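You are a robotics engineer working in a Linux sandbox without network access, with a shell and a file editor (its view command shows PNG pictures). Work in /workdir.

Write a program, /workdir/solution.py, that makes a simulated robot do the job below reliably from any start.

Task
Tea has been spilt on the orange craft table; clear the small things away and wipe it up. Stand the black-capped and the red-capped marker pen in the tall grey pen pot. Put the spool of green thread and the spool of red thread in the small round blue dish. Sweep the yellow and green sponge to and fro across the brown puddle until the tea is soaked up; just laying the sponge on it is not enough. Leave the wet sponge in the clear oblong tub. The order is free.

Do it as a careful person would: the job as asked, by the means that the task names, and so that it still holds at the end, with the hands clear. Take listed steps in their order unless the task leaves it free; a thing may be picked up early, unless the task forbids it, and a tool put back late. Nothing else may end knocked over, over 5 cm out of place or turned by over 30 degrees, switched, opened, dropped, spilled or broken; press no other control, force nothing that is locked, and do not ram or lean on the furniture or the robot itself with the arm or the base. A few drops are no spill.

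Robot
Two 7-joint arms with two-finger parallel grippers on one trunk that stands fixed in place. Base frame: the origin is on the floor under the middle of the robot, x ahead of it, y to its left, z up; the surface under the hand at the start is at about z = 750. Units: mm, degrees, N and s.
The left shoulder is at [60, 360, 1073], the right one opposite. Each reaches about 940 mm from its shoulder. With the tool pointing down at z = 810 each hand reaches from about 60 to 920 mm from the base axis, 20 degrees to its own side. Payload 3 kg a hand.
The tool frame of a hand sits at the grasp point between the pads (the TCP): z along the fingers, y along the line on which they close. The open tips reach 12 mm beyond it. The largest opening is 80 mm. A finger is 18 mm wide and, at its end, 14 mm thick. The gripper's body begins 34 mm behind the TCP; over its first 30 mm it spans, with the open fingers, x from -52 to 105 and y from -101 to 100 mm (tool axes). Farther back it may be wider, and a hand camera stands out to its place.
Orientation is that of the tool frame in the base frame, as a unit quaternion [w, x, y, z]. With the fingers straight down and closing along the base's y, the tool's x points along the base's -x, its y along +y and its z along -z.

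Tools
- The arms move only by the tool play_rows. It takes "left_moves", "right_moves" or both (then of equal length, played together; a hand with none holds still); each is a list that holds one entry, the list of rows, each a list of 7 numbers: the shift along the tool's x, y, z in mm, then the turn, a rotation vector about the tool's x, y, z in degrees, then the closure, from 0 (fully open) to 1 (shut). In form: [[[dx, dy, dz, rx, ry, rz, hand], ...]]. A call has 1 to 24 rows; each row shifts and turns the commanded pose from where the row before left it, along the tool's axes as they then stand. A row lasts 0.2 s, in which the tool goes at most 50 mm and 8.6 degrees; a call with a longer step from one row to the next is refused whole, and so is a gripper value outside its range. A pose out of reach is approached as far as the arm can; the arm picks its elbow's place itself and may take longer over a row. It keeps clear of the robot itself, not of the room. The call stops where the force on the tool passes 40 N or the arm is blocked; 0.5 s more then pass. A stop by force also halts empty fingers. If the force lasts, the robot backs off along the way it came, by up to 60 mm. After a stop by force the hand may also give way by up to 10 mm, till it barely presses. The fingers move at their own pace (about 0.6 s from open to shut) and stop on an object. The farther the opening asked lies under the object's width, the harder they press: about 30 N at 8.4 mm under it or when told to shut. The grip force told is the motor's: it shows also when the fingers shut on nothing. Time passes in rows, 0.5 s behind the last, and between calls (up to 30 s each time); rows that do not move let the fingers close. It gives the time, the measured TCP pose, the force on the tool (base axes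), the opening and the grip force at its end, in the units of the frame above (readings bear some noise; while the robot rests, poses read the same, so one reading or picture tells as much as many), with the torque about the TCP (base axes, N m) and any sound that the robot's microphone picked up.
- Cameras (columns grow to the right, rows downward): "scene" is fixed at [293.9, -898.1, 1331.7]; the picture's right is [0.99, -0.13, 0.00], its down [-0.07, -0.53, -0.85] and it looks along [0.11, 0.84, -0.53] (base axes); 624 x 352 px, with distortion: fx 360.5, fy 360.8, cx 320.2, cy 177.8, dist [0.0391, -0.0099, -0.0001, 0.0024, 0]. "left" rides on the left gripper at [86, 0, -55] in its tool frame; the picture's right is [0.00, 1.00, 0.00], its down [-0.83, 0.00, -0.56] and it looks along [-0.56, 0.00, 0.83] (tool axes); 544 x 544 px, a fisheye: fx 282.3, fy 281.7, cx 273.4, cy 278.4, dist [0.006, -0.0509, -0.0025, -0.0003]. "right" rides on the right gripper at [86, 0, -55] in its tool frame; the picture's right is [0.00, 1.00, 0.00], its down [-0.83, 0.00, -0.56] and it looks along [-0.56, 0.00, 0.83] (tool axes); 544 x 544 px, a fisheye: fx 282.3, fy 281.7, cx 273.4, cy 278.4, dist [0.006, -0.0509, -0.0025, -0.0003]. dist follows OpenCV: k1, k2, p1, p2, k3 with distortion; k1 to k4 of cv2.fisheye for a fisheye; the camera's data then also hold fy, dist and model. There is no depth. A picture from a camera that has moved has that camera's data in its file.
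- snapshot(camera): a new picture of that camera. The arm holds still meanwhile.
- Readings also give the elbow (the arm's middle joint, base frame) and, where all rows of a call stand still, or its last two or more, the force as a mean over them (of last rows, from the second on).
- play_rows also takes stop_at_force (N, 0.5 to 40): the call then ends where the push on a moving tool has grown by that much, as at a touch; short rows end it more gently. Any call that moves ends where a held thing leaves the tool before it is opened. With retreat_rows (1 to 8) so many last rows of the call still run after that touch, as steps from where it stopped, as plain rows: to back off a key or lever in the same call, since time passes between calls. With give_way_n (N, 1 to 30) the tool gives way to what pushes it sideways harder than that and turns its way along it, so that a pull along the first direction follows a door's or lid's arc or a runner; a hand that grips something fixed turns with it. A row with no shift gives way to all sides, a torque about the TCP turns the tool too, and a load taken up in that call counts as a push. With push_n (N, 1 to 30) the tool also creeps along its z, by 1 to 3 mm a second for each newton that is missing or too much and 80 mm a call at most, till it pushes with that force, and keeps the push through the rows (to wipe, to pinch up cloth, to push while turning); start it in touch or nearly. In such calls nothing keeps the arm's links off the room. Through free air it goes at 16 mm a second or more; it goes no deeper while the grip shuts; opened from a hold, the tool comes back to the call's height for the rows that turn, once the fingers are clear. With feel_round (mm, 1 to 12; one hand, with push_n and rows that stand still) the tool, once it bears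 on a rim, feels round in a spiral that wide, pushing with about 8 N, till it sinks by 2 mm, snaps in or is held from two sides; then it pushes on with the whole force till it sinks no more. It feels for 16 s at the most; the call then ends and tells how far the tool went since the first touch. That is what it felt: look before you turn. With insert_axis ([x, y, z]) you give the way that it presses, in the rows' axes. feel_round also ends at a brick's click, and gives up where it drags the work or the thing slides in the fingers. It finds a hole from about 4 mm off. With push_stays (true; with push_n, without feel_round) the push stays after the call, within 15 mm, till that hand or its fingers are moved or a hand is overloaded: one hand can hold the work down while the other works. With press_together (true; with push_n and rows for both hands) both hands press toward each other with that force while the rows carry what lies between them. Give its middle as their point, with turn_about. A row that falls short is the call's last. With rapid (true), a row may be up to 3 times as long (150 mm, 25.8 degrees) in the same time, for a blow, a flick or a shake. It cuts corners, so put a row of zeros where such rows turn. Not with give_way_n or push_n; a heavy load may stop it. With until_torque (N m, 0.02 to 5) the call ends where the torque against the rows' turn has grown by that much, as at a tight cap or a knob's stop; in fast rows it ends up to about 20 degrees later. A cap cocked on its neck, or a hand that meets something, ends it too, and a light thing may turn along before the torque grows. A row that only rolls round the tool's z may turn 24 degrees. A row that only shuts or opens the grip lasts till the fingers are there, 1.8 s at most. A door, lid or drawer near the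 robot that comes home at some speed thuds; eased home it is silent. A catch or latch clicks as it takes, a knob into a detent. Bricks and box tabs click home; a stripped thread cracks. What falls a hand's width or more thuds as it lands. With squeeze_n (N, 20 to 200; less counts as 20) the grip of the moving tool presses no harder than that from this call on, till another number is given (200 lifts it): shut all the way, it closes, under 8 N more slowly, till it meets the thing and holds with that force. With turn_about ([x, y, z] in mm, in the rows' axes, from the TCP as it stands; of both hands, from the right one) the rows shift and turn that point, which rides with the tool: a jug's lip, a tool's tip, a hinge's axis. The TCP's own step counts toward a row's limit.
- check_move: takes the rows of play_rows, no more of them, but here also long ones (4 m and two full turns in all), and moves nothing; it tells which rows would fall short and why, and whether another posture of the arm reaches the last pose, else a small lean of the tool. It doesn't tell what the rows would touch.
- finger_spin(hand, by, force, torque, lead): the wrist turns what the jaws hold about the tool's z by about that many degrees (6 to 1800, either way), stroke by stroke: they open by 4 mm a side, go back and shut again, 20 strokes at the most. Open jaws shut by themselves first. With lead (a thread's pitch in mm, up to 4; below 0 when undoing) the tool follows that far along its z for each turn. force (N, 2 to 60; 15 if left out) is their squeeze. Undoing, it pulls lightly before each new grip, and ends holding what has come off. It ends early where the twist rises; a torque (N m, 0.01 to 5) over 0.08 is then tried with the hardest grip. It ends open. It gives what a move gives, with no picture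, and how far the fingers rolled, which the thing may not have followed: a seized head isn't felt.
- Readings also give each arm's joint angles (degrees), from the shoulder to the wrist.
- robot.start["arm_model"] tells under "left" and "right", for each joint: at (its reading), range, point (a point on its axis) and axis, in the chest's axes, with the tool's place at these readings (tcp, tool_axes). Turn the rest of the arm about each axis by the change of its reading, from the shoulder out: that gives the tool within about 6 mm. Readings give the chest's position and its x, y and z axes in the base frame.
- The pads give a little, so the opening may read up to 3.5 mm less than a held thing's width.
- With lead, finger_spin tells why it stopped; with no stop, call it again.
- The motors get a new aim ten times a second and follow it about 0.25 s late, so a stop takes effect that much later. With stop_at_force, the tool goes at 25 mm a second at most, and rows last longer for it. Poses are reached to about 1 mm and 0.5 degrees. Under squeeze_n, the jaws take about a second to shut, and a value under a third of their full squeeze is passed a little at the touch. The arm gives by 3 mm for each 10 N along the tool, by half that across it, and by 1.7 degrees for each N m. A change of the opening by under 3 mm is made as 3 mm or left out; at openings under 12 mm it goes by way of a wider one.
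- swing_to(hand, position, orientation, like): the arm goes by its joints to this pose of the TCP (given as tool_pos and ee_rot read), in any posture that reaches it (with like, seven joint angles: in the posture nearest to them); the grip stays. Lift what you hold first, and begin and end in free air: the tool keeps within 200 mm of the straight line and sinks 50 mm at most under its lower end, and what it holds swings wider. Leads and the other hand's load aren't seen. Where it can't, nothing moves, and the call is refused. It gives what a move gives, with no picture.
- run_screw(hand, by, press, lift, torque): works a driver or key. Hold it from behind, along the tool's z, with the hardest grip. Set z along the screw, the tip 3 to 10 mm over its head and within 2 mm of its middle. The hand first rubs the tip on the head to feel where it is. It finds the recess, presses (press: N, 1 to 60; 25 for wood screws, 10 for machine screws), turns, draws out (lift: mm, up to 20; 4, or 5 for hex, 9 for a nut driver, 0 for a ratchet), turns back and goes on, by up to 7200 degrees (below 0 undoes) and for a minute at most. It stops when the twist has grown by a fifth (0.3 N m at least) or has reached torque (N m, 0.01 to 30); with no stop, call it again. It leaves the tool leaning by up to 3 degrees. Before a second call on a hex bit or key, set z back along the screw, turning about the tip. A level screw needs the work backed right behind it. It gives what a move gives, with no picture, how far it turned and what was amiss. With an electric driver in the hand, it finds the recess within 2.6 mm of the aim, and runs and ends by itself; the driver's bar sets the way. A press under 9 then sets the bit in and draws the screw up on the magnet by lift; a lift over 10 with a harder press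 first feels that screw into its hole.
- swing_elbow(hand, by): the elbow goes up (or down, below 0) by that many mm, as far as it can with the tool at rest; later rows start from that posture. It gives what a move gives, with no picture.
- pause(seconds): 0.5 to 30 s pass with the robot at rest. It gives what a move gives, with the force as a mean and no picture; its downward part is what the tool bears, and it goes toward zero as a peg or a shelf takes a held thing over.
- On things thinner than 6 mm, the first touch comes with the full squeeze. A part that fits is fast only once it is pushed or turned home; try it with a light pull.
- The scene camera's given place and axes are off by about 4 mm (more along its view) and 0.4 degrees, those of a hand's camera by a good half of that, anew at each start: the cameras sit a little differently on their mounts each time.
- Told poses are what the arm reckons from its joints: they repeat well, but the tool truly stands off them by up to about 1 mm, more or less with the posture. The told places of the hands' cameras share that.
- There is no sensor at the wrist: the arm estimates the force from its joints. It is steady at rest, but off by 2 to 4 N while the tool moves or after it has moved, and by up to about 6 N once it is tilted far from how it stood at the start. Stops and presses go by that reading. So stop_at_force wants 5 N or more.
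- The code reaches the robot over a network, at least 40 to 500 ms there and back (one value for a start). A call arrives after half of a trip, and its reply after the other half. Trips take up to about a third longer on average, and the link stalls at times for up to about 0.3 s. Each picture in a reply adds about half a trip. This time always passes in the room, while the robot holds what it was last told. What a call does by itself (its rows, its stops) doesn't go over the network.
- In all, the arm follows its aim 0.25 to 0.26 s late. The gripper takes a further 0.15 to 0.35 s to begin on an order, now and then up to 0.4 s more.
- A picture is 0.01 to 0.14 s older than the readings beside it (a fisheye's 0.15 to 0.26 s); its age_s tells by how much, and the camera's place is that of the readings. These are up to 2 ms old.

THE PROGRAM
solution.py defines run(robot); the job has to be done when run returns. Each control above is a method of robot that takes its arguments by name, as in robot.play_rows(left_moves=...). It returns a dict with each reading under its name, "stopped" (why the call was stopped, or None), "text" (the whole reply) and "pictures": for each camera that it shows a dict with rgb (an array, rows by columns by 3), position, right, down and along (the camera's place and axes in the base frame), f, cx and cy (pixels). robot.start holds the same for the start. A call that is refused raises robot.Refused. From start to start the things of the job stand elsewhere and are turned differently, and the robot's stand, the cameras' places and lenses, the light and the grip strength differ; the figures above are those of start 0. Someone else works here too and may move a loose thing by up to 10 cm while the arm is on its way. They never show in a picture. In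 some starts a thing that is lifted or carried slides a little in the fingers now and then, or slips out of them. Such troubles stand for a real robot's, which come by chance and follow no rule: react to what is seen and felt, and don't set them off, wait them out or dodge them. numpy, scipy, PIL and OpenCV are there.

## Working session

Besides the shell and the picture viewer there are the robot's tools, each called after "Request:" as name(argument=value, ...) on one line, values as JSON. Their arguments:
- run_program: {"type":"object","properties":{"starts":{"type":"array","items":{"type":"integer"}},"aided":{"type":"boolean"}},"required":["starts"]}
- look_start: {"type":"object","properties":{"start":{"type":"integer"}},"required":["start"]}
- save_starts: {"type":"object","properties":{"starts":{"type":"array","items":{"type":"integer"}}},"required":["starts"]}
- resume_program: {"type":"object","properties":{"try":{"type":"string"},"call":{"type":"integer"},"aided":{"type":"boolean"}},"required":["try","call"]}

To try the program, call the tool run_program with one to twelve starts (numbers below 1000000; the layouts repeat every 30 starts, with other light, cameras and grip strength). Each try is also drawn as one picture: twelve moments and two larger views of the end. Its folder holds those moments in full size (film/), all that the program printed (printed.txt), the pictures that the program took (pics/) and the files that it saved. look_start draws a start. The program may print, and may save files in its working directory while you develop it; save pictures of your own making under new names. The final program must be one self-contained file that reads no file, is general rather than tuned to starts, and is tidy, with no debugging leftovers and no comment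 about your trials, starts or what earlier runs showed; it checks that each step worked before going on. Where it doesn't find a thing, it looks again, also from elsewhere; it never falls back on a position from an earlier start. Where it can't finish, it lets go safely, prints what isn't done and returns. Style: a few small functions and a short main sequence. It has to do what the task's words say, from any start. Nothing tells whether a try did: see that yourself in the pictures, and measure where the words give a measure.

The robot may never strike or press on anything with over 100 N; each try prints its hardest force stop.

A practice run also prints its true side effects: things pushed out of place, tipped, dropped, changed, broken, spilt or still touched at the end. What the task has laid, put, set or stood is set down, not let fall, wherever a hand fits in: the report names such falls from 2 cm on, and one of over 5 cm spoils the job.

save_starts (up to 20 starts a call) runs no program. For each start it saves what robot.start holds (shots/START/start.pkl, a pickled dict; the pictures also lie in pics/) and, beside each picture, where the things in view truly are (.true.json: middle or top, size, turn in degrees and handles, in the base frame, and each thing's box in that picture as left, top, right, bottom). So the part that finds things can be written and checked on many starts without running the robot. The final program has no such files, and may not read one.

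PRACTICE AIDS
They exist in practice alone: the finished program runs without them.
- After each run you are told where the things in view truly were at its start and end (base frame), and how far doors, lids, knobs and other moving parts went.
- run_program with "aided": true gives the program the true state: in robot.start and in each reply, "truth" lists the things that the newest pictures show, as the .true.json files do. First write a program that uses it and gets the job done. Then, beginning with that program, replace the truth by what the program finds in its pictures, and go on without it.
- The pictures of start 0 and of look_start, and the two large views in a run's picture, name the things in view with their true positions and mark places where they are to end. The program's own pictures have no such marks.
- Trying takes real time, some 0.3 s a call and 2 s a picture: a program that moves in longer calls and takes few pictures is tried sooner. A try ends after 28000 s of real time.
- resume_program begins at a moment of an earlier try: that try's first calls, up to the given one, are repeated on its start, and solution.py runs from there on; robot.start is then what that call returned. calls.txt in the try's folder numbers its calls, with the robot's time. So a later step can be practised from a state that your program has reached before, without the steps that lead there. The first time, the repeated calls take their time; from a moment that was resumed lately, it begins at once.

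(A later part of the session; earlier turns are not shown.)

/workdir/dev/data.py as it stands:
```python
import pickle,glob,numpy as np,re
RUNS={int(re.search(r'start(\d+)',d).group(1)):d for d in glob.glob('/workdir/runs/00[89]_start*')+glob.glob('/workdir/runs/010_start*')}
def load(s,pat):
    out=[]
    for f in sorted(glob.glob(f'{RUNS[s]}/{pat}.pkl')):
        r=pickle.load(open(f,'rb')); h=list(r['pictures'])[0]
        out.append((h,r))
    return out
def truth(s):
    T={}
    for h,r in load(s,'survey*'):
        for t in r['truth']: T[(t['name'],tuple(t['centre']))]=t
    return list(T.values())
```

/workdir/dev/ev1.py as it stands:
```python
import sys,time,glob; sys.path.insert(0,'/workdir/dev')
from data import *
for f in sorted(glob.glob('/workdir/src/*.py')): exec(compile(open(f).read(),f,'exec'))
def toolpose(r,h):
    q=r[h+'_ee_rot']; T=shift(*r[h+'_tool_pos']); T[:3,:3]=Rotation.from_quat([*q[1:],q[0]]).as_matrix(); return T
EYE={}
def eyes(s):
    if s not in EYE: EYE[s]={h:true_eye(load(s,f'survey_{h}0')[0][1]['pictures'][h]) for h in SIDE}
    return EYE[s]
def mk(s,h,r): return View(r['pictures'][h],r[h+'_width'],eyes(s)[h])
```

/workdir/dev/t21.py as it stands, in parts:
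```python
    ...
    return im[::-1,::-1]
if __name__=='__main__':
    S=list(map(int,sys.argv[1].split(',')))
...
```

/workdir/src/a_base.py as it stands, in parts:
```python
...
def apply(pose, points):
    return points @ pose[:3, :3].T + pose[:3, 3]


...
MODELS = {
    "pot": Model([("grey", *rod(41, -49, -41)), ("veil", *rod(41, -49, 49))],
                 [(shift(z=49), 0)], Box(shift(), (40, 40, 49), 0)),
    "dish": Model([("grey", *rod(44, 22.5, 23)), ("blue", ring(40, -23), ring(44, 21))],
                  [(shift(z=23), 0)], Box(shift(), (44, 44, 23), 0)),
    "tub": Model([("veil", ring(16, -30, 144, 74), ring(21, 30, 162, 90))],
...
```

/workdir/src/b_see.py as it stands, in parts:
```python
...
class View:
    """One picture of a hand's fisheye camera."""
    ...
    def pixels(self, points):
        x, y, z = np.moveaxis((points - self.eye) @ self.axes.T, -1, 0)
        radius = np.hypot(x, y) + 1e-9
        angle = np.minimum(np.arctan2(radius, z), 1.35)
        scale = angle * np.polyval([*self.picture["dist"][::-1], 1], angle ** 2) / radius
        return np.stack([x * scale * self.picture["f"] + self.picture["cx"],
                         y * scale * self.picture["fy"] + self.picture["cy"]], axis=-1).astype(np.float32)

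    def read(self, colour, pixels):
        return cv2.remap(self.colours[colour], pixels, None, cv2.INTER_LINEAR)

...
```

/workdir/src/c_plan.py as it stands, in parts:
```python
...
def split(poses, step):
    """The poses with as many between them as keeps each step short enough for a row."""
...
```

```bash
cd /workdir && python3 - <<'EOF'
import glob,os,time
for d in sorted(glob.glob('runs/009_start*')):
    fs=sorted(glob.glob(d+'/*.pkl'),key=os.path.getmtime)
    c=open(d+'/calls.txt').read().strip().split('\n')[-1]
    print(d,time.strftime('%H:%M:%S',time.gmtime(os.path.getmtime(fs[0]))),time.strftime('%H:%M:%S',time.gmtime(os.path.getmtime(fs[-1]))),c)
EOF
sed -n 152,200p runs/011_start40/printed.txt | cut -c1-200;  sed -n 442,500p runs/011_start40/printed.txt | cut -c1-200
```

```text
runs/009_start50 13:21:37 13:23:55 30 44.4 s play_rows
runs/009_start51 13:20:00 13:22:11 30 38.9 s play_rows
runs/009_start52 13:23:41 13:26:43 30 40.1 s play_rows
runs/009_start53 13:20:14 13:22:51 30 41.1 s play_rows
runs/009_start54 13:22:01 13:24:20 30 45.6 s play_rows
runs/009_start55 13:21:49 13:24:23 30 52.8 s play_rows
runs/009_start56 13:23:35 13:25:37 30 50.0 s play_rows
runs/009_start57 13:20:02 13:22:33 30 44.8 s play_rows
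runs/009_start58 13:22:22 13:24:45 30 41.2 s play_rows
runs/009_start59 13:20:13 13:22:44 30 38.8 s play_rows
PUT_AWAY ['red pen']  (call 93, cpu 73)
  #94 t248 r move n3 -> (481,-480,1100) lean(0,10) yaw0 err0.6 ok F[-2  1  0] w80.0/0.0 q5-7 [ -1  76 -15] model b76 r-14 sp261
  PICK ['left', 'red pen']  (call 94, cpu 73)
    option c11 (641,265,767) lean(-5,40) yaw7 op46
    #96 t252 l move n11 -> (640,264,873) lean(-5,40) yaw7 err1.8 ok F[-1  1  1] w80.0/0.1 q5-7 [ 3 95 15] model b95 r11 sp70
    glance ['left', 'red pen']
      #97 look 35 left
      find red pen: (595.2,259.0,759.0) z[0.99,0.13,0.00] L0.80 err [0.2 0.  0. ]
    option c0 (642,265,767) lean(-5,40) yaw7 op46
    #99 t255 l move n3 -> (642,265,872) lean(-5,40) yaw7 err0.8 ok F[-1  0  1] w80.0/0.1 q5-7 [ 2 95 15] model b96 r11 sp68
    #100 t260 l move{'stop_at_force': 10} n1 -> (643,265,767) lean(-5,39) yaw7 err0.8 ok F[-1  2  3] w45.6/0.0 q5-7 [ 1 86 15] model b87 r10 sp63
    #102 fingers 0 -> w19.5 f22.7
    #103 t264 l move{'step': 20} n1 -> (642,265,796) lean(-5,39) yaw7 err0.8 ok F[-1  2  1] w19.5/22.6 q5-7 [ 1 88 15] model b89 r10 sp67
  option c17 (626,650,867) lean(-25,-25) yaw-45 op30
  #105 t270 l move n11 -> (625,650,1019) lean(-26,-26) yaw-45 err1.7 ok F[ 1  0 -3] w19.5/23.1 q5-7 [  39   54 -103] model b57 r-106 sp177
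  glance ['left', 'pot']
    held red pen NOT SEEN L0.24
    #106 look 36 left
    find pot: (622.5,653.7,799.0) z[0.00,0.00,1.00] L0.73 err [ 0.5 -1.3  0. ]
  option c2 (627,649,867) lean(-25,-25) yaw-45 op30
  #108 t273 l move n3 -> (627,649,1017) lean(-25,-26) yaw-45 err0.6 ok F[ 0  0 -4] w19.5/22.7 q5-7 [  38   53 -102] model b56 r-106 sp177
  LET_DOWN ['left']  (call 108, cpu 76)
    #109 t280 l move{'stop_at_force': 10} n1 -> (627,649,876) lean(-26,-25) yaw-45 err0.7 ok F[ 1  0 -2] w19.5/23.1 q5-7 [  40   40 -112] model b46 r-119 sp179
    STOPPED stopped in row 10 (left hand): the force on the tool changed by as much as was asked; the commanded pose now lies on the row's line, as far along as the tool got
    #110 t282 l move{'step': 1.5, 'stop_at_force': 6} n1 -> (627,650,868) lean(-26,-25) yaw-45 err4.1 ok F[1 1 0] w19.5/22.5 q5-7 [  40   39 -112] model b46 r-119 sp178
    #112 fingers 30 -> w29.6 f0.0
    #113 t286 l move{'step': 20} n1 -> (627,650,928) lean(-26,-25) yaw-45 err0.5 ok F[ 0  0 -3] w29.6/0.0 q5-7 [  39   45 -108] model b50 r-113 sp182
  inspect ['red pen']
    #114 t290 l move n6 -> (658,673,949) lean(-7,13) yaw28 err0.7 ok F[-2  2  0] w29.6/0.2 q5-7 [ 3 79 -2] model b79 r-0 sp68
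    #115 look 37 left
    find pot: (619.1,642.5,799.0) z[0.00,0.00,1.00] L0.65 err [ 1.1 -1.5  0. ]
    find red pen: (629.2,646.7,817.6) z[0.37,-0.29,0.88] L0.61 err [ 1.2 -1.3  1.6]
PUT_AWAY ['green spool']  (call 115, cpu 77)
  #116 t295 l move n7 -> (480,480,1100) lean(-0,10) yaw-0 err0.6 ok F[-1  1 -1] w29.6/0.0 q5-7 [ -2  76 -14] model b76 r-14 sp263
  PICK ['right', 'green spool']  (call 116, cpu 77)
    option c10 (662,-53,784) lean(0,-0) yaw15 op58
    #118 t301 r move n12 -> (662,-53,888) lean(-0,0) yaw15 err0.4 ok F[-1  0  1] w80.0/0.1 q5-7 [-15  50  21] model b49 r12 sp130
    glance ['right', 'green spool']
      #119 look 38 right
      find green spool: (662.1,-52.4,771.5) z[0.00,0.00,1.00] L0.74 err [ 0.1 -0.4  0.5]
    option c0 (662,-52,784) lean(0,-0) yaw15 op58
    #121 t304 r move n3 -> (662,-53,889) lean(0,-0) yaw15 err0.3 ok F[-1  0  1] w80.0/0.1 q5-7 [-15  49  21] model b48 r12 sp131
    #122 t309 r move{'stop_at_force': 10} n1 -> (662,-52,784) lean(0,-0) yaw15 err0.3 ok F[-1  0  1] w58.1/0.0 q5-7 [-20  40  24] model b39 r12 sp126
    #124 fingers 0 -> w16.4 f23.3
    #126 fingers 58 -> w58.1 f0.1
    !! pick Setback('the fingers missed the green spool')
  !! put_away Setback('the fingers missed the green spool')
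RECOVER []  (call 126, cpu 78)
trying again: the fingers missed the green spool
PUT_AWAY ['green spool']  (call 291, cpu 213)
  #292 t766 l move n3 -> (480,480,1100) lean(0,10) yaw-0 err0.4 ok F[0 0 0] w80.0/0.0 q5-7 [  4  75 -20] model b75 r-14 sp264
  PICK ['right', 'green spool']  (call 292, cpu 213)
    option c10 (655,-41,783) lean(0,15) yaw-0 op58
    #294 t772 r move n12 -> (653,-41,888) lean(-0,15) yaw0 err2.6 ok F[0 1 0] w79.6/0.0 q5-7 [45 81  4] model b70 r23 sp82
    glance ['right', 'green spool']
      #295 look 80 right
      find green spool: (654.8,-40.1,771.5) z[0.00,0.00,1.00] L0.72 err [-0.2 -0.1  0.5]
    option c9 (656,-40,783) lean(0,15) yaw-0 op58
    #297 t775 r move n3 -> (656,-40,888) lean(0,15) yaw0 err0.5 ok F[0 0 0] w79.6/0.1 q5-7 [45 82  5] model b70 r23 sp79
    #298 t780 r move{'stop_at_force': 10} n1 -> (656,-41,784) lean(-0,15) yaw-0 err0.7 ok F[0 2 1] w57.7/0.1 q5-7 [51 74  3] model b61 r22 sp77
    #300 fingers 0 -> w27.3 f22.9
    #301 t784 r move{'step': 20} n1 -> (656,-40,813) lean(-0,15) yaw-0 err0.8 ok F[0 0 1] w27.3/22.6 q5-7 [48 76  4] model b64 r23 sp78
  option c72 (588,-510,791) lean(0,15) yaw-0 op33
  #303 t788 r move n13 -> (587,-511,876) lean(0,15) yaw-0 err1.0 ok F[ 2  0 -1] w27.3/22.6 q5-7 [ 39  66 -41] model b56 r-12 sp204
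  glance ['right', 'dish']
    held green spool: [-2.1  0.  11.7] tilt-15.0 -> [-3.7  0.  12.9] tilt-16.0 L0.51
    #304 look 81 right
    find dish: (605.9,-509.8,773.0) z[0.00,0.00,1.00] L0.66 err [1.9 0.2 0. ]
  option c75 (590,-510,793) lean(0,16) yaw-0 op33
  #306 t791 r move n3 -> (590,-510,877) lean(-0,16) yaw-0 err0.6 ok F[ 1 -1 -1] w27.3/22.9 q5-7 [ 39  67 -41] model b58 r-11 sp198
  LET_DOWN ['right']  (call 306, cpu 215)
    #307 t795 r move{'stop_at_force': 10} n1 -> (590,-510,802) lean(0,16) yaw-0 err0.5 ok F[0 1 1] w27.3/23.1 q5-7 [ 45  62 -43] model b50 r-11 sp196
    STOPPED stopped in row 9 (right hand): the force on the tool changed by as much as was asked; the commanded pose now lies on the row's line, as far along as the tool got
    #308 t797 r move{'step': 1.5, 'stop_at_force': 6} n1 -> (590,-510,792) lean(0,16) yaw0 err2.9 ok F[1 1 2] w27.3/23.2 q5-7 [ 46  61 -43] model b49 r-11 sp194
    #310 fingers 33 -> w30.0 f0.0
    #311 t801 r move{'step': 20} n1 -> (590,-509,852) lean(0,16) yaw0 err1.2 ok F[-1  0  0] w33.1/0.0 q5-7 [ 41  66 -42] model b55 r-12 sp198
  inspect ['green spool']
    #312 t804 r move n4 -> (645,-520,923) lean(4,14) yaw-15 err0.6 ok F[-1  0 -1] w33.1/0.0 q5-7 [ 42  79 -26] model b67 r-0 sp140
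    #313 look 82 right
    find dish: (565.0,-512.2,773.0) z[0.00,0.00,1.00] L0.78 err [ 0.  -0.2  0. ]
    find green spool: (563.7,-515.6,764.0) z[-0.80,0.59,0.00] L0.53 err [-0.3 -1.6 -8. ]
PUT_AWAY ['red spool']  (call 313, cpu 216)
  #314 t806 l move n3 -> (480,480,1100) lean(0,10) yaw-0 err0.5 ok F[0 0 0] w80.0/0.0 q5-7 [  4  76 -20] model b76 r-14 sp262
  PICK ['right', 'red spool']  (call 314, cpu 216)
    option c9 (640,-116,783) lean(4,14) yaw-15 op58
    #316 t812 r move n11 -> (642,-117,890) lean(4,15) yaw-15 err2.3 ok F[-1  0 -1] w80.0/0.1 q5-7 [50 78  8] model b63 r30 sp130
    glance ['right', 'red spool']
      #317 look 83 right
      find red spool: (640.1,-115.0,771.5) z[0.00,0.00,1.00] L0.76 err [ 0.1 -0.   0.5]
    option c9 (641,-115,783) lean(4,14) yaw-15 op58
    #319 t815 r move n3 -> (641,-116,888) lean(4,15) yaw-15 err0.7 ok F[0 0 0] w80.0/0.0 q5-7 [50 78  8] model b62 r30 sp130
    #320 t820 r move{'stop_at_force': 10} n1 -> (641,-115,783) lean(4,15) yaw-15 err0.3 ok F[0 1 0] w57.7/0.1 q5-7 [56 70  5] model b53 r28 sp126
    #322 fingers 0 -> w26.9 f22.7
    #323 t824 r move{'step': 20} n1 -> (641,-115,814) lean(4,15) yaw-15 err0.5 ok F[0 3 0] w26.9/23.1 q5-7 [54 72  6] model b56 r28 sp129
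  !! best_option OutOfReach('the right hand has no way there')
  !! put_away OutOfReach('the right hand has no way there')
RECOVER []  (call 323, cpu 217)
trying again: the right hand has no way there
  #324 t826 l move n3 -> (480,480,1099) lean(0,10) yaw-0 err0.8 ok F[0 1 0] w80.0/0.1 q5-7 [  4  76 -20] model b76 r-14 sp262
  #325 t828 r move{'step': 20} n1 -> (641,-115,883) lean(4,15) yaw-15 err0.5 ok F[0 2 0] w26.9/22.7 q5-7 [50 77  8] model b62 r30 sp130
  SET_ASIDE ['right']  (call 325, cpu 217)
    held red spool: [-2.1  0.  11.7] tilt-15.0 -> [-6.6  0.  15.1] tilt-15.2 L0.48
    #326 look 84 right
    option c15 (608,-70,788) lean(0,15) yaw-0 op44
    #328 t831 r move n4 -> (607,-70,823) lean(-0,15) yaw-0 err0.3 ok F[0 0 1] w26.9/22.6 q5-7 [50 71 -2] model b57 r21 sp135
    LET_DOWN ['right']  (call 328, cpu 218)
      #329 t833 r move{'stop_at_force': 10} n1 -> (607,-70,797) lean(-0,15) yaw-0 err0.5 ok F[ 0  1 -2] w26.9/23.2 q5-7 [51 69 -2] model b55 r21 sp133
      #330 t836 r move{'step': 1.5, 'stop_at_force': 6} n1 -> (608,-70,784) lean(0,15) yaw-0 err0.8 ok F[-1  3  0] w26.9/23.2 q5-7 [52 68 -3] model b54 r20 sp132
```

```bash
cd /workdir && sed -n 827,935p runs/011_start40/printed.txt | cut -c1-180; grep -n "tea [0-9]" runs/011_start40/printed.txt; grep -n "held " runs/011_start40/printed.txt | head -20
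```

```text
WIPE_UP []  (call 544, cpu 384)
  #545 t1406 l move n9 -> (560,169,1100) lean(-0,10) yaw0 err1.2 ok F[0 0 1] w80.0/0.1 q5-7 [ 46  96 -13] model b77 r19 sp179
  #546 look 137 left
  #547 t1410 l move n9 -> (480,480,1101) lean(0,10) yaw0 err1.1 ok F[0 0 0] w80.0/0.1 q5-7 [ 31  85 -44] model b76 r-14 sp262
  #548 t1414 r move n9 -> (558,-169,1100) lean(-0,10) yaw0 err2.1 ok F[-1  0  0] w80.0/0.1 q5-7 [ 63 112 -23] model b77 r18 sp180
  #549 look 138 right
  #550 t1419 r move n9 -> (480,-481,1100) lean(0,10) yaw0 err0.6 ok F[-1  1  0] w80.0/0.0 q5-7 [ 48 100 -59] model b76 r-14 sp262
  tea 1159 spots (array([582., -84.]), array([792., 174.]))
  PICK ['right', 'sponge']  (call 550, cpu 385)
    option c27 (740,-73,774) lean(24,-7) yaw-106 op80
    #552 t1424 r move n12 -> (740,-74,877) lean(24,-7) yaw-107 err2.3 ok F[1 0 0] w80.0/0.2 q5-7 [105  82  86] model b37 r101 sp112
    glance ['right', 'sponge']
      #553 look 139 right
      find sponge: (742.4,-68.9,766.0) z[0.00,0.00,1.00] L0.84 err [0.4 1.1 0. ]
    option c9 (742,-71,774) lean(24,-7) yaw-105 op80
    #555 t1427 r move n3 -> (743,-71,878) lean(24,-6) yaw-105 err1.1 ok F[0 1 0] w80.0/0.0 q5-7 [105  83  85] model b38 r100 sp107
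    #556 t1432 r move{'stop_at_force': 10} n1 -> (742,-71,774) lean(24,-6) yaw-105 err0.6 ok F[-1  1  0] w80.0/0.1 q5-7 [109  74  82] model b32 r93 sp93
    #558 fingers 47 -> w49.1 f5.1
    #559 t1436 r move{'step': 20} n1 -> (742,-71,804) lean(24,-7) yaw-105 err0.4 ok F[0 0 0] w48.8/4.9 q5-7 [107  76  82] model b33 r94 sp100
  SWEEP_TEA ['right']  (call 559, cpu 386)
    #563 t1456 r move n17 -> (694,208,782) lean(-0,-25) yaw180 err1.6 ok F[ 2  1 -2] w48.8/4.9 q5-7 [  66   56 -142] model b48 r-122 sp2
    #564 t1458 r move{'step': 5} n1 -> (695,209,772) lean(0,-25) yaw-180 err1.6 ok F[ 0 -1  4] w49.1/5.5 q5-7 [  58   55 -138] model b48 r-122 sp0
    #566 t1468 r move{'step': 15} n2 -> (693,210,769) lean(-0,-25) yaw-180 err2.4 ok F[-1 -2  4] w48.4/5.6 q5-7 [  34   53 -134] model b48 r-122 sp-0
    #568 t1471 r move{'step': 15} n2 -> (697,206,769) lean(-0,-25) yaw-180 err3.4 ok F[ 1 -2  3] w48.4/5.0 q5-7 [  16   49 -132] model b49 r-123 sp-1
    #570 t1473 r move n4 -> (610,209,781) lean(0,-25) yaw180 err2.4 ok F[ 0 -1  0] w48.0/4.7 q5-7 [  26   33 -137] model b35 r-106 sp54
    #571 t1474 r move{'step': 5} n1 -> (612,209,772) lean(0,-25) yaw180 err1.0 ok F[1 1 4] w48.4/5.3 q5-7 [  26   33 -136] model b34 r-106 sp52
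    #572 t1480 r move{'step': 15} n2 -> (612,208,770) lean(-0,-25) yaw-180 err1.4 ok F[ 0 -2  4] w48.4/5.6 q5-7 [  25   33 -136] model b35 r-106 sp51
    #573 t1485 r move{'step': 15} n2 -> (611,209,771) lean(0,-25) yaw-180 err0.8 ok F[-2 -3  1] w48.4/5.6 q5-7 [  26   33 -137] model b34 r-107 sp52
    #575 t1487 r move n6 -> (755,143,782) lean(0,-25) yaw180 err1.0 ok F[0 1 0] w48.0/5.3 q5-7 [  25   46 -142] model b45 r-129 sp1
    #576 t1489 r move{'step': 5} n1 -> (754,143,772) lean(-0,-25) yaw180 err1.4 ok F[0 0 2] w48.4/5.3 q5-7 [  14   47 -138] model b47 r-129 sp-1
    #578 t1497 r move{'step': 15} n2 -> (755,143,771) lean(0,-25) yaw-180 err0.7 ok F[-2 -1  1] w48.4/5.3 q5-7 [  22   48 -140] model b46 r-130 sp-1
    #580 t1505 r move{'step': 15} n2 -> (754,143,770) lean(0,-25) yaw180 err1.0 ok F[-2 -2  1] w48.4/5.5 q5-7 [  24   49 -140] model b47 r-130 sp-1
    #582 t1508 r move n4 -> (673,209,781) lean(-0,-25) yaw180 err2.4 ok F[ 0  1 -2] w48.0/5.4 q5-7 [  26   42 -137] model b42 r-117 sp15
    #583 t1509 r move{'step': 5} n1 -> (672,209,772) lean(-0,-25) yaw-180 err1.5 ok F[ 2 -1  1] w48.4/5.1 q5-7 [  26   42 -136] model b42 r-117 sp14
    #585 t1516 r move{'step': 15} n2 -> (670,208,770) lean(0,-25) yaw180 err1.2 ok F[ 0 -2  3] w48.4/5.8 q5-7 [  26   40 -137] model b40 r-116 sp16
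    #587 t1523 r move{'step': 15} n2 -> (672,210,771) lean(-0,-25) yaw180 err1.4 ok F[ 1 -1  3] w48.4/5.6 q5-7 [  28   42 -137] model b42 r-117 sp13
    #590 t1532 r move n12 -> (679,-119,781) lean(0,25) yaw0 err1.9 ok F[-2  1 -2] w48.0/5.2 q5-7 [56 91 -3] model b77 r15 sp49
    #591 t1533 r move{'step': 5} n1 -> (679,-119,772) lean(-0,25) yaw-0 err1.1 ok F[-3  1  1] w48.4/5.5 q5-7 [56 91 -3] model b76 r16 sp48
    #592 t1538 r move{'step': 15} n2 -> (679,-118,771) lean(0,25) yaw-0 err1.1 ok F[1 2 2] w48.4/5.7 q5-7 [55 90 -3] model b75 r15 sp49
    #593 t1542 r move{'step': 15} n2 -> (678,-119,770) lean(-0,25) yaw-0 err0.5 ok F[-1  4  2] w48.4/5.5 q5-7 [59 92 -4] model b76 r16 sp48
    #595 t1545 r move n6 -> (631,25,783) lean(-0,25) yaw-0 err0.3 ok F[ 0  0 -1] w48.0/4.6 q5-7 [62 94 10] model b78 r26 sp33
    #596 t1546 r move{'step': 5} n1 -> (631,25,771) lean(0,25) yaw-0 err0.7 ok F[-1  0  3] w48.4/5.3 q5-7 [63 93  9] model b77 r25 sp34
    #597 t1549 r move{'step': 15} n2 -> (630,25,770) lean(0,25) yaw0 err0.6 ok F[0 3 3] w48.4/5.5 q5-7 [64 94  9] model b77 r25 sp33
    #598 t1552 r move{'step': 15} n2 -> (631,26,771) lean(0,25) yaw-0 err0.9 ok F[-1  4  2] w48.4/5.9 q5-7 [64 94  9] model b77 r25 sp33
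    #600 t1555 r move n6 -> (642,-119,782) lean(-0,25) yaw-0 err0.9 ok F[-1  0  0] w48.0/5.3 q5-7 [60 90 -8] model b70 r16 sp85
    #601 t1556 r move{'step': 5} n1 -> (643,-119,771) lean(-0,25) yaw-0 err0.8 ok F[0 1 2] w48.4/5.3 q5-7 [60 89 -8] model b70 r16 sp82
    #602 t1558 r move{'step': 15} n2 -> (643,-119,770) lean(0,25) yaw-0 err0.8 ok F[-1  4  2] w48.4/5.4 q5-7 [61 90 -8] model b70 r15 sp82
    #603 t1560 r move{'step': 15} n2 -> (642,-119,771) lean(0,25) yaw-0 err0.5 ok F[-2  2  2] w48.4/5.1 q5-7 [61 90 -8] model b70 r15 sp82
    #605 t1565 r move n7 -> (719,1,781) lean(-25,0) yaw90 err1.6 ok F[-1  1 -1] w48.0/5.1 q5-7 [ 39  86 -64] model b83 r-51 sp1
    #606 t1567 r move{'step': 5} n1 -> (719,1,772) lean(-25,-0) yaw90 err1.5 ok F[-2  2  0] w48.4/5.6 q5-7 [ 39  86 -64] model b82 r-51 sp1
    #607 t1570 r move{'step': 15} n2 -> (719,0,770) lean(-25,0) yaw90 err0.8 ok F[-2  3  5] w48.4/5.6 q5-7 [ 37  84 -63] model b82 r-50 sp1
    #608 t1572 r move{'step': 15} n2 -> (718,1,771) lean(-25,-0) yaw90 err0.6 ok F[-2  2  5] w48.4/5.7 q5-7 [ 38  84 -64] model b81 r-50 sp2
    #610 t1576 r move n6 -> (688,167,780) lean(-13,-22) yaw150 err2.4 ok F[0 0 0] w48.0/4.6 q5-7 [  34   62 -108] model b60 r-92 sp2
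    #611 t1577 r move{'step': 5} n1 -> (687,168,772) lean(-13,-22) yaw150 err1.2 ok F[0 0 1] w48.4/5.5 q5-7 [  34   62 -107] model b61 r-92 sp1
    #612 t1582 r move{'step': 15} n2 -> (687,168,771) lean(-13,-21) yaw150 err0.8 ok F[-2  0  0] w48.4/5.2 q5-7 [  32   62 -107] model b61 r-93 sp1
    #613 t1588 r move{'step': 15} n2 -> (688,169,771) lean(-12,-22) yaw150 err1.2 ok F[0 1 3] w48.4/5.2 q5-7 [  32   64 -105] model b62 r-93 sp-0
    #615 t1590 r move n5 -> (576,184,781) lean(0,-25) yaw-180 err1.8 ok F[ 0 -1 -2] w48.0/4.7 q5-7 [  34   28 -142] model b29 r-99 sp92
    #616 t1592 r move{'step': 5} n1 -> (575,185,772) lean(0,-25) yaw180 err1.2 ok F[1 0 3] w48.4/5.3 q5-7 [  34   28 -142] model b29 r-98 sp89
    #617 t1597 r move{'step': 15} n2 -> (575,184,770) lean(-0,-25) yaw-180 err0.9 ok F[-1 -3  3] w48.4/5.3 q5-7 [  34   28 -142] model b30 r-99 sp88
    #618 t1603 r move{'step': 15} n2 -> (575,186,771) lean(0,-25) yaw180 err0.9 ok F[-1 -2  2] w48.4/5.4 q5-7 [  35   28 -142] model b29 r-98 sp88
    #621 t1610 r move n10 -> (684,-122,782) lean(-12,22) yaw30 err0.9 ok F[-1  2 -1] w48.0/4.8 q5-7 [ 50  91 -28] model b79 r-7 sp42
    #622 t1612 r move{'step': 5} n1 -> (684,-122,772) lean(-13,21) yaw30 err1.3 ok F[0 1 2] w48.4/5.6 q5-7 [ 50  90 -28] model b78 r-6 sp40
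    #623 t1615 r move{'step': 15} n2 -> (683,-122,770) lean(-12,22) yaw30 err1.0 ok F[-1  4  2] w48.4/5.5 q5-7 [ 50  90 -28] model b79 r-7 sp41
    #624 t1617 r move{'step': 15} n2 -> (684,-123,771) lean(-12,22) yaw30 err0.7 ok F[-2  2  1] w48.4/5.3 q5-7 [ 51  90 -28] model b79 r-7 sp40
    #626 t1620 r move n4 -> (715,-53,781) lean(-22,12) yaw60 err1.4 ok F[-1  0 -1] w48.0/5.4 q5-7 [ 43  96 -40] model b91 r-29 sp0
    #627 t1622 r move{'step': 5} n1 -> (714,-53,771) lean(-21,13) yaw60 err1.5 ok F[0 0 2] w48.4/4.8 q5-7 [ 24  92 -37] model b91 r-29 sp-0
    #628 t1624 r move{'step': 15} n2 -> (716,-53,771) lean(-22,12) yaw60 err0.8 ok F[0 4 1] w48.4/4.7 q5-7 [ 22  94 -36] model b92 r-29 sp-1
    #629 t1626 r move{'step': 15} n2 -> (712,-50,770) lean(-22,13) yaw60 err4.3 ok F[-2  5  3] w48.4/4.9 q5-7 [ 37  95 -39] model b90 r-29 sp0
    #631 t1630 r move n5 -> (716,75,781) lean(-22,-12) yaw120 err1.9 ok F[ 0  2 -2] w48.0/4.8 q5-7 [ 29  74 -84] model b74 r-72 sp0
    #632 t1631 r move{'step': 5} n1 -> (716,76,772) lean(-22,-13) yaw120 err1.4 ok F[0 1 1] w48.4/5.6 q5-7 [ 29  73 -84] model b72 r-71 sp1
    #633 t1635 r move{'step': 15} n2 -> (715,77,771) lean(-22,-12) yaw120 err1.1 ok F[-2  0  2] w48.4/5.8 q5-7 [ 28  73 -84] model b72 r-72 sp0
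    #634 t1639 r move{'step': 15} n2 -> (716,75,771) lean(-22,-12) yaw120 err1.0 ok F[-3  1  3] w48.4/5.4 q5-7 [ 29  73 -84] model b72 r-71 sp1
  SET_ASIDE ['right']  (call 634, cpu 394)
    held sponge: [-1.7  0.   7.6] tilt-25.0 -> [ 1.5  0.  -0.4] tilt-32.5 L0.56
    #635 look 140 right
    !! best_option OutOfReach('the right hand has no way there')
    !! set_aside OutOfReach('the right hand has no way there')
  RECOVER []  (call 635, cpu 396)
trying again: the right hand has no way there
    #636 t1643 l move n3 -> (480,480,1100) lean(0,10) yaw0 err0.4 ok F[ 2 -1  1] w80.0/0.1 q5-7 [ 30  85 -44] model b76 r-14 sp263
    #637 t1644 r move{'step': 20} n1 -> (716,75,839) lean(-22,-13) yaw120 err1.2 ok F[-1  1 -1] w48.0/5.0 q5-7 [ 29  74 -88] model b73 r-72 sp8
    SET_ASIDE ['right']  (call 637, cpu 396)
      held sponge: [ 1.5  0.  -0.4] tilt-32.5 -> [ 1.1  0.  -0.1] tilt-38.6 L0.56
      #638 look 141 right
      !! best_option OutOfReach('the right hand has no way there')
      !! set_aside OutOfReach('the right hand has no way there')
trying again: the right hand has no way there
    #639 t1648 r move{'step': 20} n1 -> (716,75,909) lean(-22,-13) yaw120 err0.3 ok F[ 0  2 -1] w48.0/5.2 q5-7 [ 28  78 -90] model b78 r-74 sp8
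    SET_ASIDE ['right']  (call 639, cpu 398)
      held sponge: [ 1.1  0.  -0.1] tilt-38.6 -> [ 1.   0.  -0.1] tilt-38.4 L0.57
      #640 look 142 right
      !! best_option OutOfReach('the right hand has no way there')
      !! set_aside OutOfReach('the right hand has no way there')
trying again: the right hand has no way there
    #641 t1652 r move{'step': 20} n1 -> (716,74,980) lean(-22,-13) yaw120 err1.0 ok F[ 0  1 -1] w48.0/5.0 q5-7 [ 28  86 -91] model b86 r-77 sp3
    SET_ASIDE ['right']  (call 641, cpu 400)
      held sponge: [ 1.   0.  -0.1] tilt-38.4 -> [ 0.5 -0.   1.1] tilt-38.0 L0.56
      #642 look 143 right
      option c20 (609,91,767) lean(-33,-19) yaw120 op80
      #644 t1656 r move n6 -> (609,92,802) lean(-33,-19) yaw120 err1.5 ok F[1 3 0] w48.0/5.5 q5-7 [ 23  65 -81] model b69 r-53 sp52
      LET_DOWN ['right']  (call 644, cpu 401)
        #645 t1658 r move{'stop_at_force': 10} n1 -> (610,91,775) lean(-33,-19) yaw120 err0.3 ok F[ 2  0 -1] w48.4/5.0 q5-7 [ 23  65 -79] model b69 r-52 sp47
        STOPPED stopped in row 7 (right hand): the force on the tool changed by as much as was asked; the commanded pose now lies on the row's line, as far along as the tool got
        #646 t1661 r move{'step': 1.5, 'stop_at_force': 6} n1 -> (610,91,770) lean(-33,-19) yaw120 err4.5 ok F[ 1 -2  1] w48.4/4.9 q5-7 [ 23  64 -79] model b69 r-51 sp46
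        #648 fingers 80 -> w80.0 f0.0
        #649 t1665 r move{'step': 20} n1 -> (609,90,829) lean(-33,-19) yaw120 err0.6 ok F[0 1 0] w80.0/0.2 q5-7 [ 22  66 -81] model b71 r-53 sp55
    #651 t1672 r move n15 -> (481,-481,1099) lean(0,10) yaw0 err1.1 ok F[ 1  0 -1] w80.0/0.1 q5-7 [ 30  84 -44] model b76 r-14 sp262
    survey []
      #652 t1676 l move n9 -> (560,169,1100) lean(0,10) yaw0 err1.2 ok F[ 1  0 -1] w80.0/0.2 q5-7 [ 45  95 -13] model b77 r19 sp178
834:  tea 1159 spots (array([582., -84.]), array([792., 174.]))
963:  tea 126 spots (array([552.,  48.]), array([864., 144.]))
1021:  tea 148 spots (array([588., -12.]), array([864., 144.]))
1059:  tea 152 spots (array([546.,  42.]), array([864., 150.]))
1113:  tea 171 spots (array([594., -12.]), array([864., 144.]))
1171:  tea 154 spots (array([546.,  42.]), array([864., 144.]))
1225:  tea 168 spots (array([588., -12.]), array([864., 144.]))
1279:  tea 146 spots (array([540.,  48.]), array([864., 144.]))
40:    held black pen NOT SEEN L0.18
168:    held red pen NOT SEEN L0.24
458:    held green spool: [-2.1  0.  11.7] tilt-15.0 -> [-3.7  0.  12.9] tilt-16.0 L0.51
494:    held red spool: [-2.1  0.  11.7] tilt-15.0 -> [-6.6  0.  15.1] tilt-15.2 L0.48
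547:    held red spool: [-2.1  0.  11.7] tilt-15.0 -> [-6.1  0.  14.8] tilt-14.6 L0.53
600:    held red spool: [-2.1  0.  11.7] tilt-15.0 -> [-6.5  0.  15.4] tilt-14.6 L0.52
696:    held red spool: [ 0.  0. 12.] tilt0.0 -> [ 5.8 -0.   3.8] tilt-9.6 L0.44
794:    held red spool: [-2.1  0.  11.7] tilt-15.0 -> [-6.3  0.  14.5] tilt-15.2 L0.54
900:    held sponge: [-1.7  0.   7.6] tilt-25.0 -> [ 1.5  0.  -0.4] tilt-32.5 L0.56
909:      held sponge: [ 1.5  0.  -0.4] tilt-32.5 -> [ 1.1  0.  -0.1] tilt-38.6 L0.56
916:      held sponge: [ 1.1  0.  -0.1] tilt-38.6 -> [ 1.   0.  -0.1] tilt-38.4 L0.57
923:      held sponge: [ 1.   0.  -0.1] tilt-38.4 -> [ 0.5 -0.   1.1] tilt-38.0 L0.56
1005:    held sponge: [-1.7  0.   7.6] tilt-25.0 -> [-1.7  0.   8.9] tilt-24.2 L0.52
1043:    held sponge: [ 0. -0.  8.] tilt0.0 -> [ 0.1 -0.   4.7] tilt3.6 L0.45
1097:    held sponge: [-1.7  0.   7.6] tilt-25.0 -> [-1.1  0.   7.6] tilt-24.0 L0.52
1155:    held sponge: [-1.7  0.   7.6] tilt-25.0 -> [-1.6  0.   7.9] tilt-22.5 L0.60
1209:    held sponge: [-1.7  0.   7.6] tilt-25.0 -> [-1.6  0.   3.2] tilt-30.7 L0.51
1263:    held sponge: [-1.7  0.5  7.6] tilt-25.0 -> [1.  0.5 7.7] tilt-22.0 L0.63
1321:    held sponge: [-1.7  0.   7.6] tilt-25.0 -> [-2.   0.   7.7] tilt-28.3 L0.51
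1347:    held sponge: [-32.  -0.  13.] tilt0.0 -> [-30.2  -0.   10.5] tilt-3.5 L0.62
```

```bash
cd /workdir && cat > dev/lk.py <<'EOF'
import sys; sys.path.insert(0,'/workdir/dev')
from ev1 import *
from PIL import Image, ImageDraw
def rundir(r): return glob.glob(f'/workdir/runs/*{r}*')[0] if not r.startswith('/') else r
def look(r,n):
    d=pickle.load(open(f'{rundir(r)}/look{n:03d}.pkl','rb')); d['view']=View(d['picture'],d['width'],d['eye']); return d
def outline(im,view,name,pose,col,k=1,off=(0,0)):
    for c,*rings in MODELS[name].parts:
        px=view.pixels(apply(pose,np.vstack(rings)))
        h=cv2.convexHull((((px+0.5-off)*k-0.5)*16).astype(np.int32))
        cv2.polylines(im,[h],True,col,1,cv2.LINE_AA,4)
if __name__=='__main__':
    r=sys.argv[1]; ns=list(map(int,sys.argv[2].split(','))); ims=[]
    cols=int(sys.argv[3]) if len(sys.argv)>3 else 3
    for n in ns:
        d=look(r,n); im=np.ascontiguousarray(d['picture']['rgb'].copy())
        if d['load'] and len(sys.argv)>4: outline(im,d['view'],d['load'][0],d['view'].tool@d['load'][1],(0,255,255))
        cv2.putText(im,str(n),(5,20),0,0.7,(255,255,0),2); ims.append(im)
    while len(ims)%cols: ims.append(0*ims[0])
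    Image.fromarray(np.vstack([np.hstack(ims[i:i+cols]) for i in range(0,len(ims),cols)])).save('/workdir/view/m.png')
EOF
python3 dev/lk.py 011_start40 8,36,9,10,37,81 3 o; ls runs/011_start40/film
```

```text
00_0s.png
01_91s.png
02_234s.png
03_378s.png
04_772s.png
05_1198s.png
06_1643s.png
07_2247s.png
08_3075s.png
09_3590s.png
10_4195s.png
11_4655s.png
```

View /workdir/view/m.png

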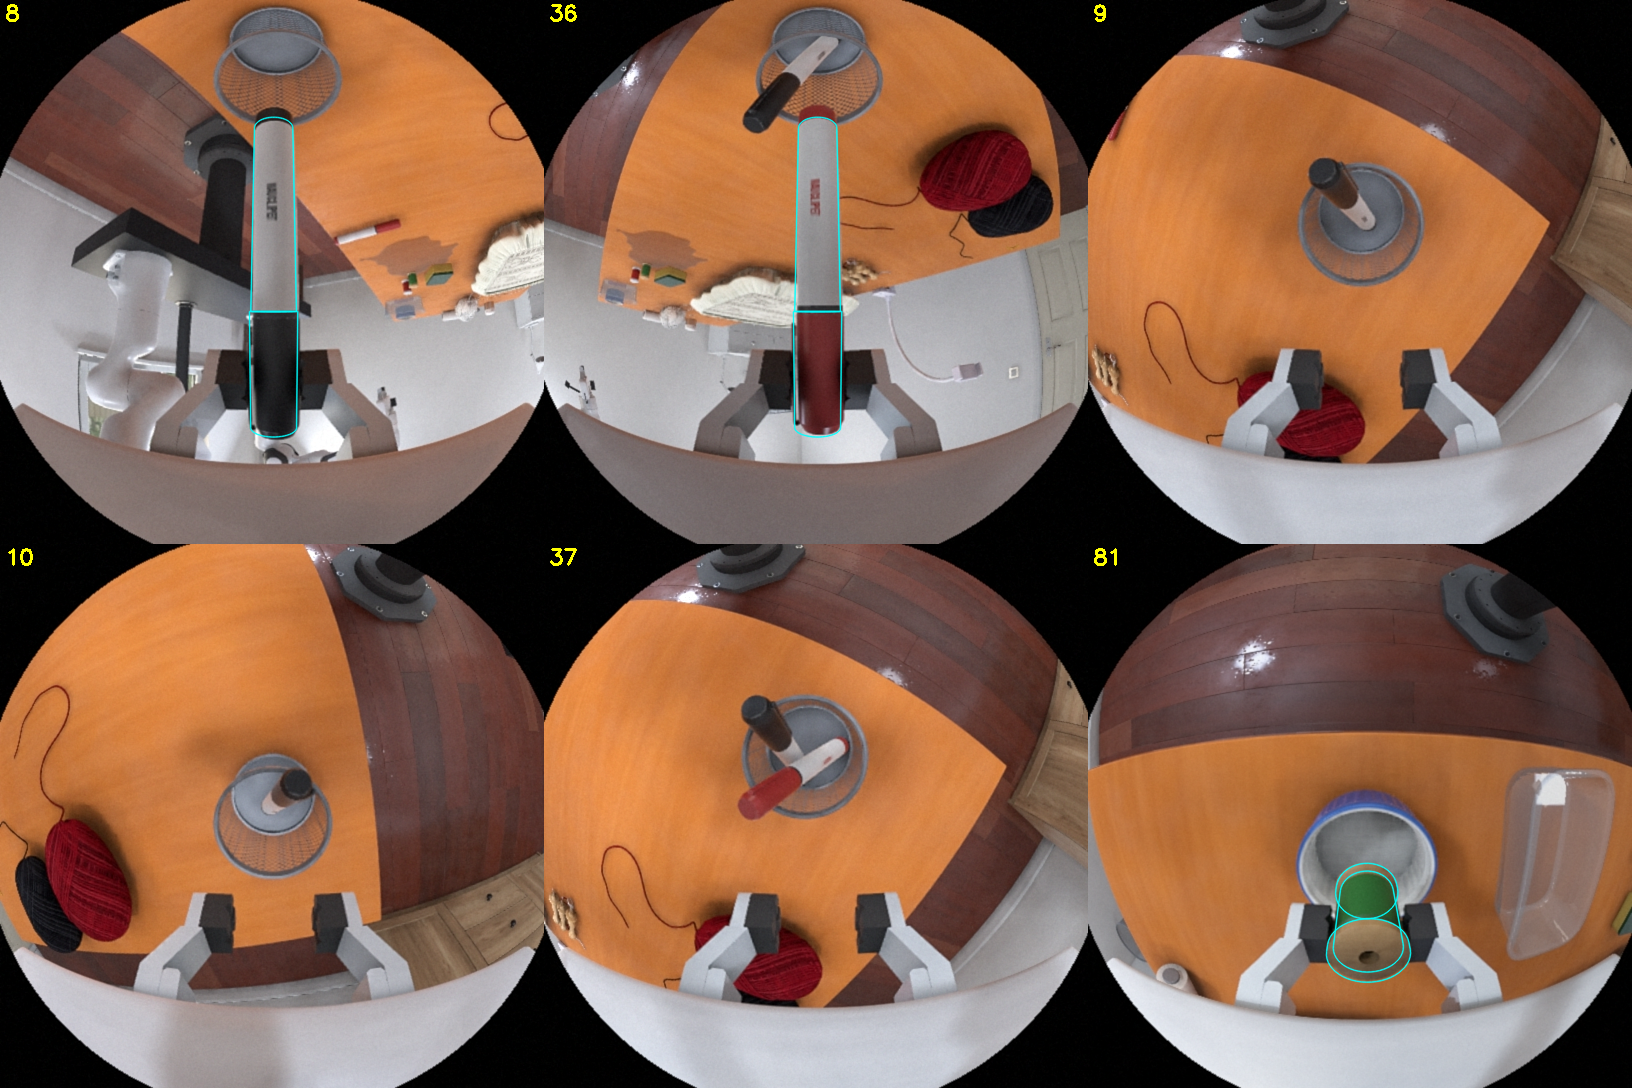

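```bash
cd /workdir && sed -n 955,965p runs/011_start40/printed.txt | cut -c1-100; sed -n 1340,1400p runs/011_start40/printed.txt | cut -c1-200; python3 dev/lk.py 011_start40 82,84,140,143,150,151 3 o
```

```text
      find red spool: (605.2,-30.2,771.5) z[0.00,0.00,1.00] L0.83 err [-0.8 -1.2  0.5]
      find sponge: (611.1,83.7,766.0) z[0.00,0.00,1.00] L0.68 err [-0.9 -2.3  0. ]
  #666 t1726 l move n9 -> (560,170,1101) lean(-0,10) yaw-0 err0.6 ok F[0 1 1] w80.0/0.1 q5-7 [ 49  9
  #667 look 150 left
  #668 t1731 l move n9 -> (478,480,1100) lean(-0,10) yaw0 err1.5 ok F[ 1 -1  1] w80.0/0.0 q5-7 [ 35 
  #669 t1735 r move n9 -> (559,-171,1101) lean(0,10) yaw-0 err1.5 ok F[ 0  1 -2] w80.0/0.1 q5-7 [ 49
  #670 look 151 right
  #671 t1739 r move n9 -> (480,-481,1100) lean(-0,10) yaw0 err0.7 ok F[ 0  0 -1] w80.0/0.0 q5-7 [ 34
  tea 126 spots (array([552.,  48.]), array([864., 144.]))
  PICK ['left', 'sponge']  (call 671, cpu 425)
    option c13 (612,82,774) lean(22,13) yaw-60 op80
    #1076 t2724 r move n3 -> (622,37,884) lean(-0,0) yaw29 err0.7 ok F[-1  0  1] w79.6/0.2 q5-7 [ 65  72 -25] model b50 r6 sp119
    #1077 t2729 r move{'stop_at_force': 10} n1 -> (622,36,779) lean(-0,0) yaw29 err0.6 ok F[-2 -1  1] w79.6/0.0 q5-7 [ 71  65 -27] model b40 r6 sp113
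    #1079 fingers 47 -> w48.0 f4.1
    #1080 t2732 r move{'step': 20} n1 -> (622,36,809) lean(-0,0) yaw29 err1.1 ok F[-2  1  0] w48.0/3.3 q5-7 [ 69  67 -26] model b43 r6 sp117
  option c58 (605,-360,829) lean(-4,40) yaw6 op76
  #1082 t2738 r move n11 -> (605,-360,939) lean(-4,40) yaw6 err0.2 ok F[-1  0  0] w48.0/2.8 q5-7 [ 39 110 -36] model b97 r-4 sp104
  glance ['right', 'tub']
    held sponge: [-32.  -0.  13.] tilt0.0 -> [-30.2  -0.   10.5] tilt-3.5 L0.62
    #1083 look 179 right
    find tub: NONE
  !! put_away Setback('the tub is not where it was')
RECOVER []  (call 1083, cpu 467)
trying again: the tub is not where it was
  #1084 t2740 l move n3 -> (479,480,1100) lean(-0,10) yaw0 err0.7 ok F[ 0  2 -2] w80.0/0.0 q5-7 [ 34  88 -47] model b76 r-14 sp263
  #1085 t2742 r move{'step': 20} n1 -> (604,-359,1009) lean(-4,40) yaw6 err0.6 ok F[-3  0  0] w48.0/3.4 q5-7 [ 36 117 -36] model b105 r-4 sp92
  SET_ASIDE ['right']  (call 1085, cpu 467)
    held sponge: [-30.2  -0.   10.5] tilt-3.5 -> [-30.3  -0.   12.1] tilt-2.1 L0.63
    #1086 look 180 right
    option c44 (584,-125,779) lean(-1,2) yaw30 op80
    #1088 t2747 r move n8 -> (583,-125,815) lean(-1,2) yaw30 err0.9 ok F[0 0 0] w48.0/3.5 q5-7 [ 70  62 -47] model b33 r-6 sp224
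    LET_DOWN ['right']  (call 1088, cpu 467)
      #1089 t2749 r move{'stop_at_force': 10} n1 -> (585,-125,788) lean(-1,2) yaw30 err0.7 ok F[-2  0  0] w48.0/2.9 q5-7 [ 73  62 -48] model b31 r-6 sp219
      #1090 t2751 r move{'step': 1.5, 'stop_at_force': 6} n1 -> (584,-125,779) lean(-1,2) yaw30 err0.8 ok F[-2 -1  3] w48.4/3.8 q5-7 [ 74  61 -47] model b30 r-5 sp217
      #1092 fingers 80 -> w80.0 f0.1
      #1093 t2755 r move{'step': 20} n1 -> (584,-125,838) lean(-1,2) yaw30 err0.8 ok F[-2  1  1] w80.0/0.0 q5-7 [ 68  65 -46] model b36 r-5 sp224
  #1094 t2760 r move n10 -> (479,-480,1101) lean(-0,10) yaw-0 err1.8 ok F[-1  0  1] w80.0/0.0 q5-7 [ 37  90 -49] model b76 r-14 sp263
  survey []
    #1095 t2764 l move n9 -> (560,170,1099) lean(-0,10) yaw0 err0.9 ok F[1 2 0] w80.0/0.0 q5-7 [ 49  98 -15] model b77 r19 sp179
    #1096 look 181 left
    #1097 t2767 l move n6 -> (701,329,1081) lean(0,10) yaw-0 err1.7 ok F[ 1  0 -1] w80.0/0.0 q5-7 [ 49  99 -25] model b83 r3 sp87
    #1098 look 182 left
    #1099 t2771 l move n7 -> (481,481,1101) lean(0,10) yaw-0 err1.6 ok F[ 1  1 -1] w80.0/0.1 q5-7 [ 38  90 -50] model b76 r-14 sp261
    #1100 look 183 left
    #1101 t2773 l move n3 -> (481,480,1100) lean(-0,10) yaw-0 err0.7 ok F[1 0 0] w80.0/0.1 q5-7 [ 38  90 -51] model b76 r-14 sp263
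    #1102 t2777 r move n9 -> (561,-170,1101) lean(0,10) yaw-0 err1.3 ok F[-1  0  1] w80.0/0.0 q5-7 [ 52 101 -16] model b78 r19 sp177
    #1103 look 184 right
    #1104 t2781 r move n6 -> (701,-329,1081) lean(-0,10) yaw-0 err1.5 ok F[-2  0  1] w80.0/0.1 q5-7 [ 52 100 -26] model b83 r3 sp87
    #1105 look 185 right
    #1106 t2784 r move n7 -> (480,-481,1100) lean(-0,10) yaw-0 err0.9 ok F[0 1 1] w80.0/0.2 q5-7 [ 40  92 -53] model b76 r-14 sp263
    #1107 look 186 right
    #1108 t2786 r move n3 -> (480,-480,1100) lean(-0,10) yaw-0 err0.6 ok F[0 1 0] w80.0/0.1 q5-7 [ 40  92 -52] model b76 r-14 sp263
    find pot: (617.8,643.4,799.0) z[0.00,0.00,1.00] L0.68 err [-0.2 -0.6  0. ]
    find dish: (563.5,-512.2,773.0) z[0.00,0.00,1.00] L0.79 err [-1.5 -0.2  0. ]
    find tub: (609.1,-359.9,780.5) z[0.00,0.00,1.00] L0.86 err [-0.9 -0.9  0.5]
    find black pen: NONE
    find red pen: NONE
    find green spool: (563.5,-517.3,771.7) z[-0.79,0.61,0.00] L0.45 err [-0.5 -3.3 -0.3]
    find red spool: (605.0,-30.2,771.5) z[0.00,0.00,1.00] L0.82 err [-1.  -1.2  0.5]
    find sponge: (611.4,-110.0,766.0) z[0.00,0.00,1.00] L0.70 err [-0.6 -1.   0. ]
PUT_AWAY ['sponge']  (call 1108, cpu 485)
  #1109 t2805 l move n3 -> (480,480,1100) lean(-0,10) yaw0 err0.5 ok F[ 0  2 -1] w80.0/0.1 q5-7 [ 38  90 -50] model b76 r-14 sp263
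  PICK ['right', 'sponge']  (call 1109, cpu 485)
    option c19 (584,-126,779) lean(0,-0) yaw30 op80
    #1111 t2810 r move n10 -> (582,-124,885) lean(0,-0) yaw30 err2.7 ok F[ 0 -1  0] w80.0/0.0 q5-7 [ 71  71 -48] model b38 r-6 sp235
    glance ['right', 'sponge']
      #1112 look 187 right
      find sponge: (612.2,-109.5,766.0) z[0.00,0.00,1.00] L0.62 err [ 0.2 -0.5  0. ]
    option c8 (585,-125,779) lean(0,-0) yaw30 op80
    #1114 t2813 r move n3 -> (585,-125,884) lean(-0,0) yaw30 err0.3 ok F[-1  0  0] w80.0/0.1 q5-7 [ 71  71 -48] model b39 r-6 sp230
    #1115 t2818 r move{'stop_at_force': 10} n1 -> (585,-126,779) lean(0,0) yaw30 err0.6 ok F[-1  0  1] w80.0/0.0 q5-7 [ 81  64 -50] model b27 r-6 sp225
    #1117 fingers 47 -> w48.8 f3.1
```

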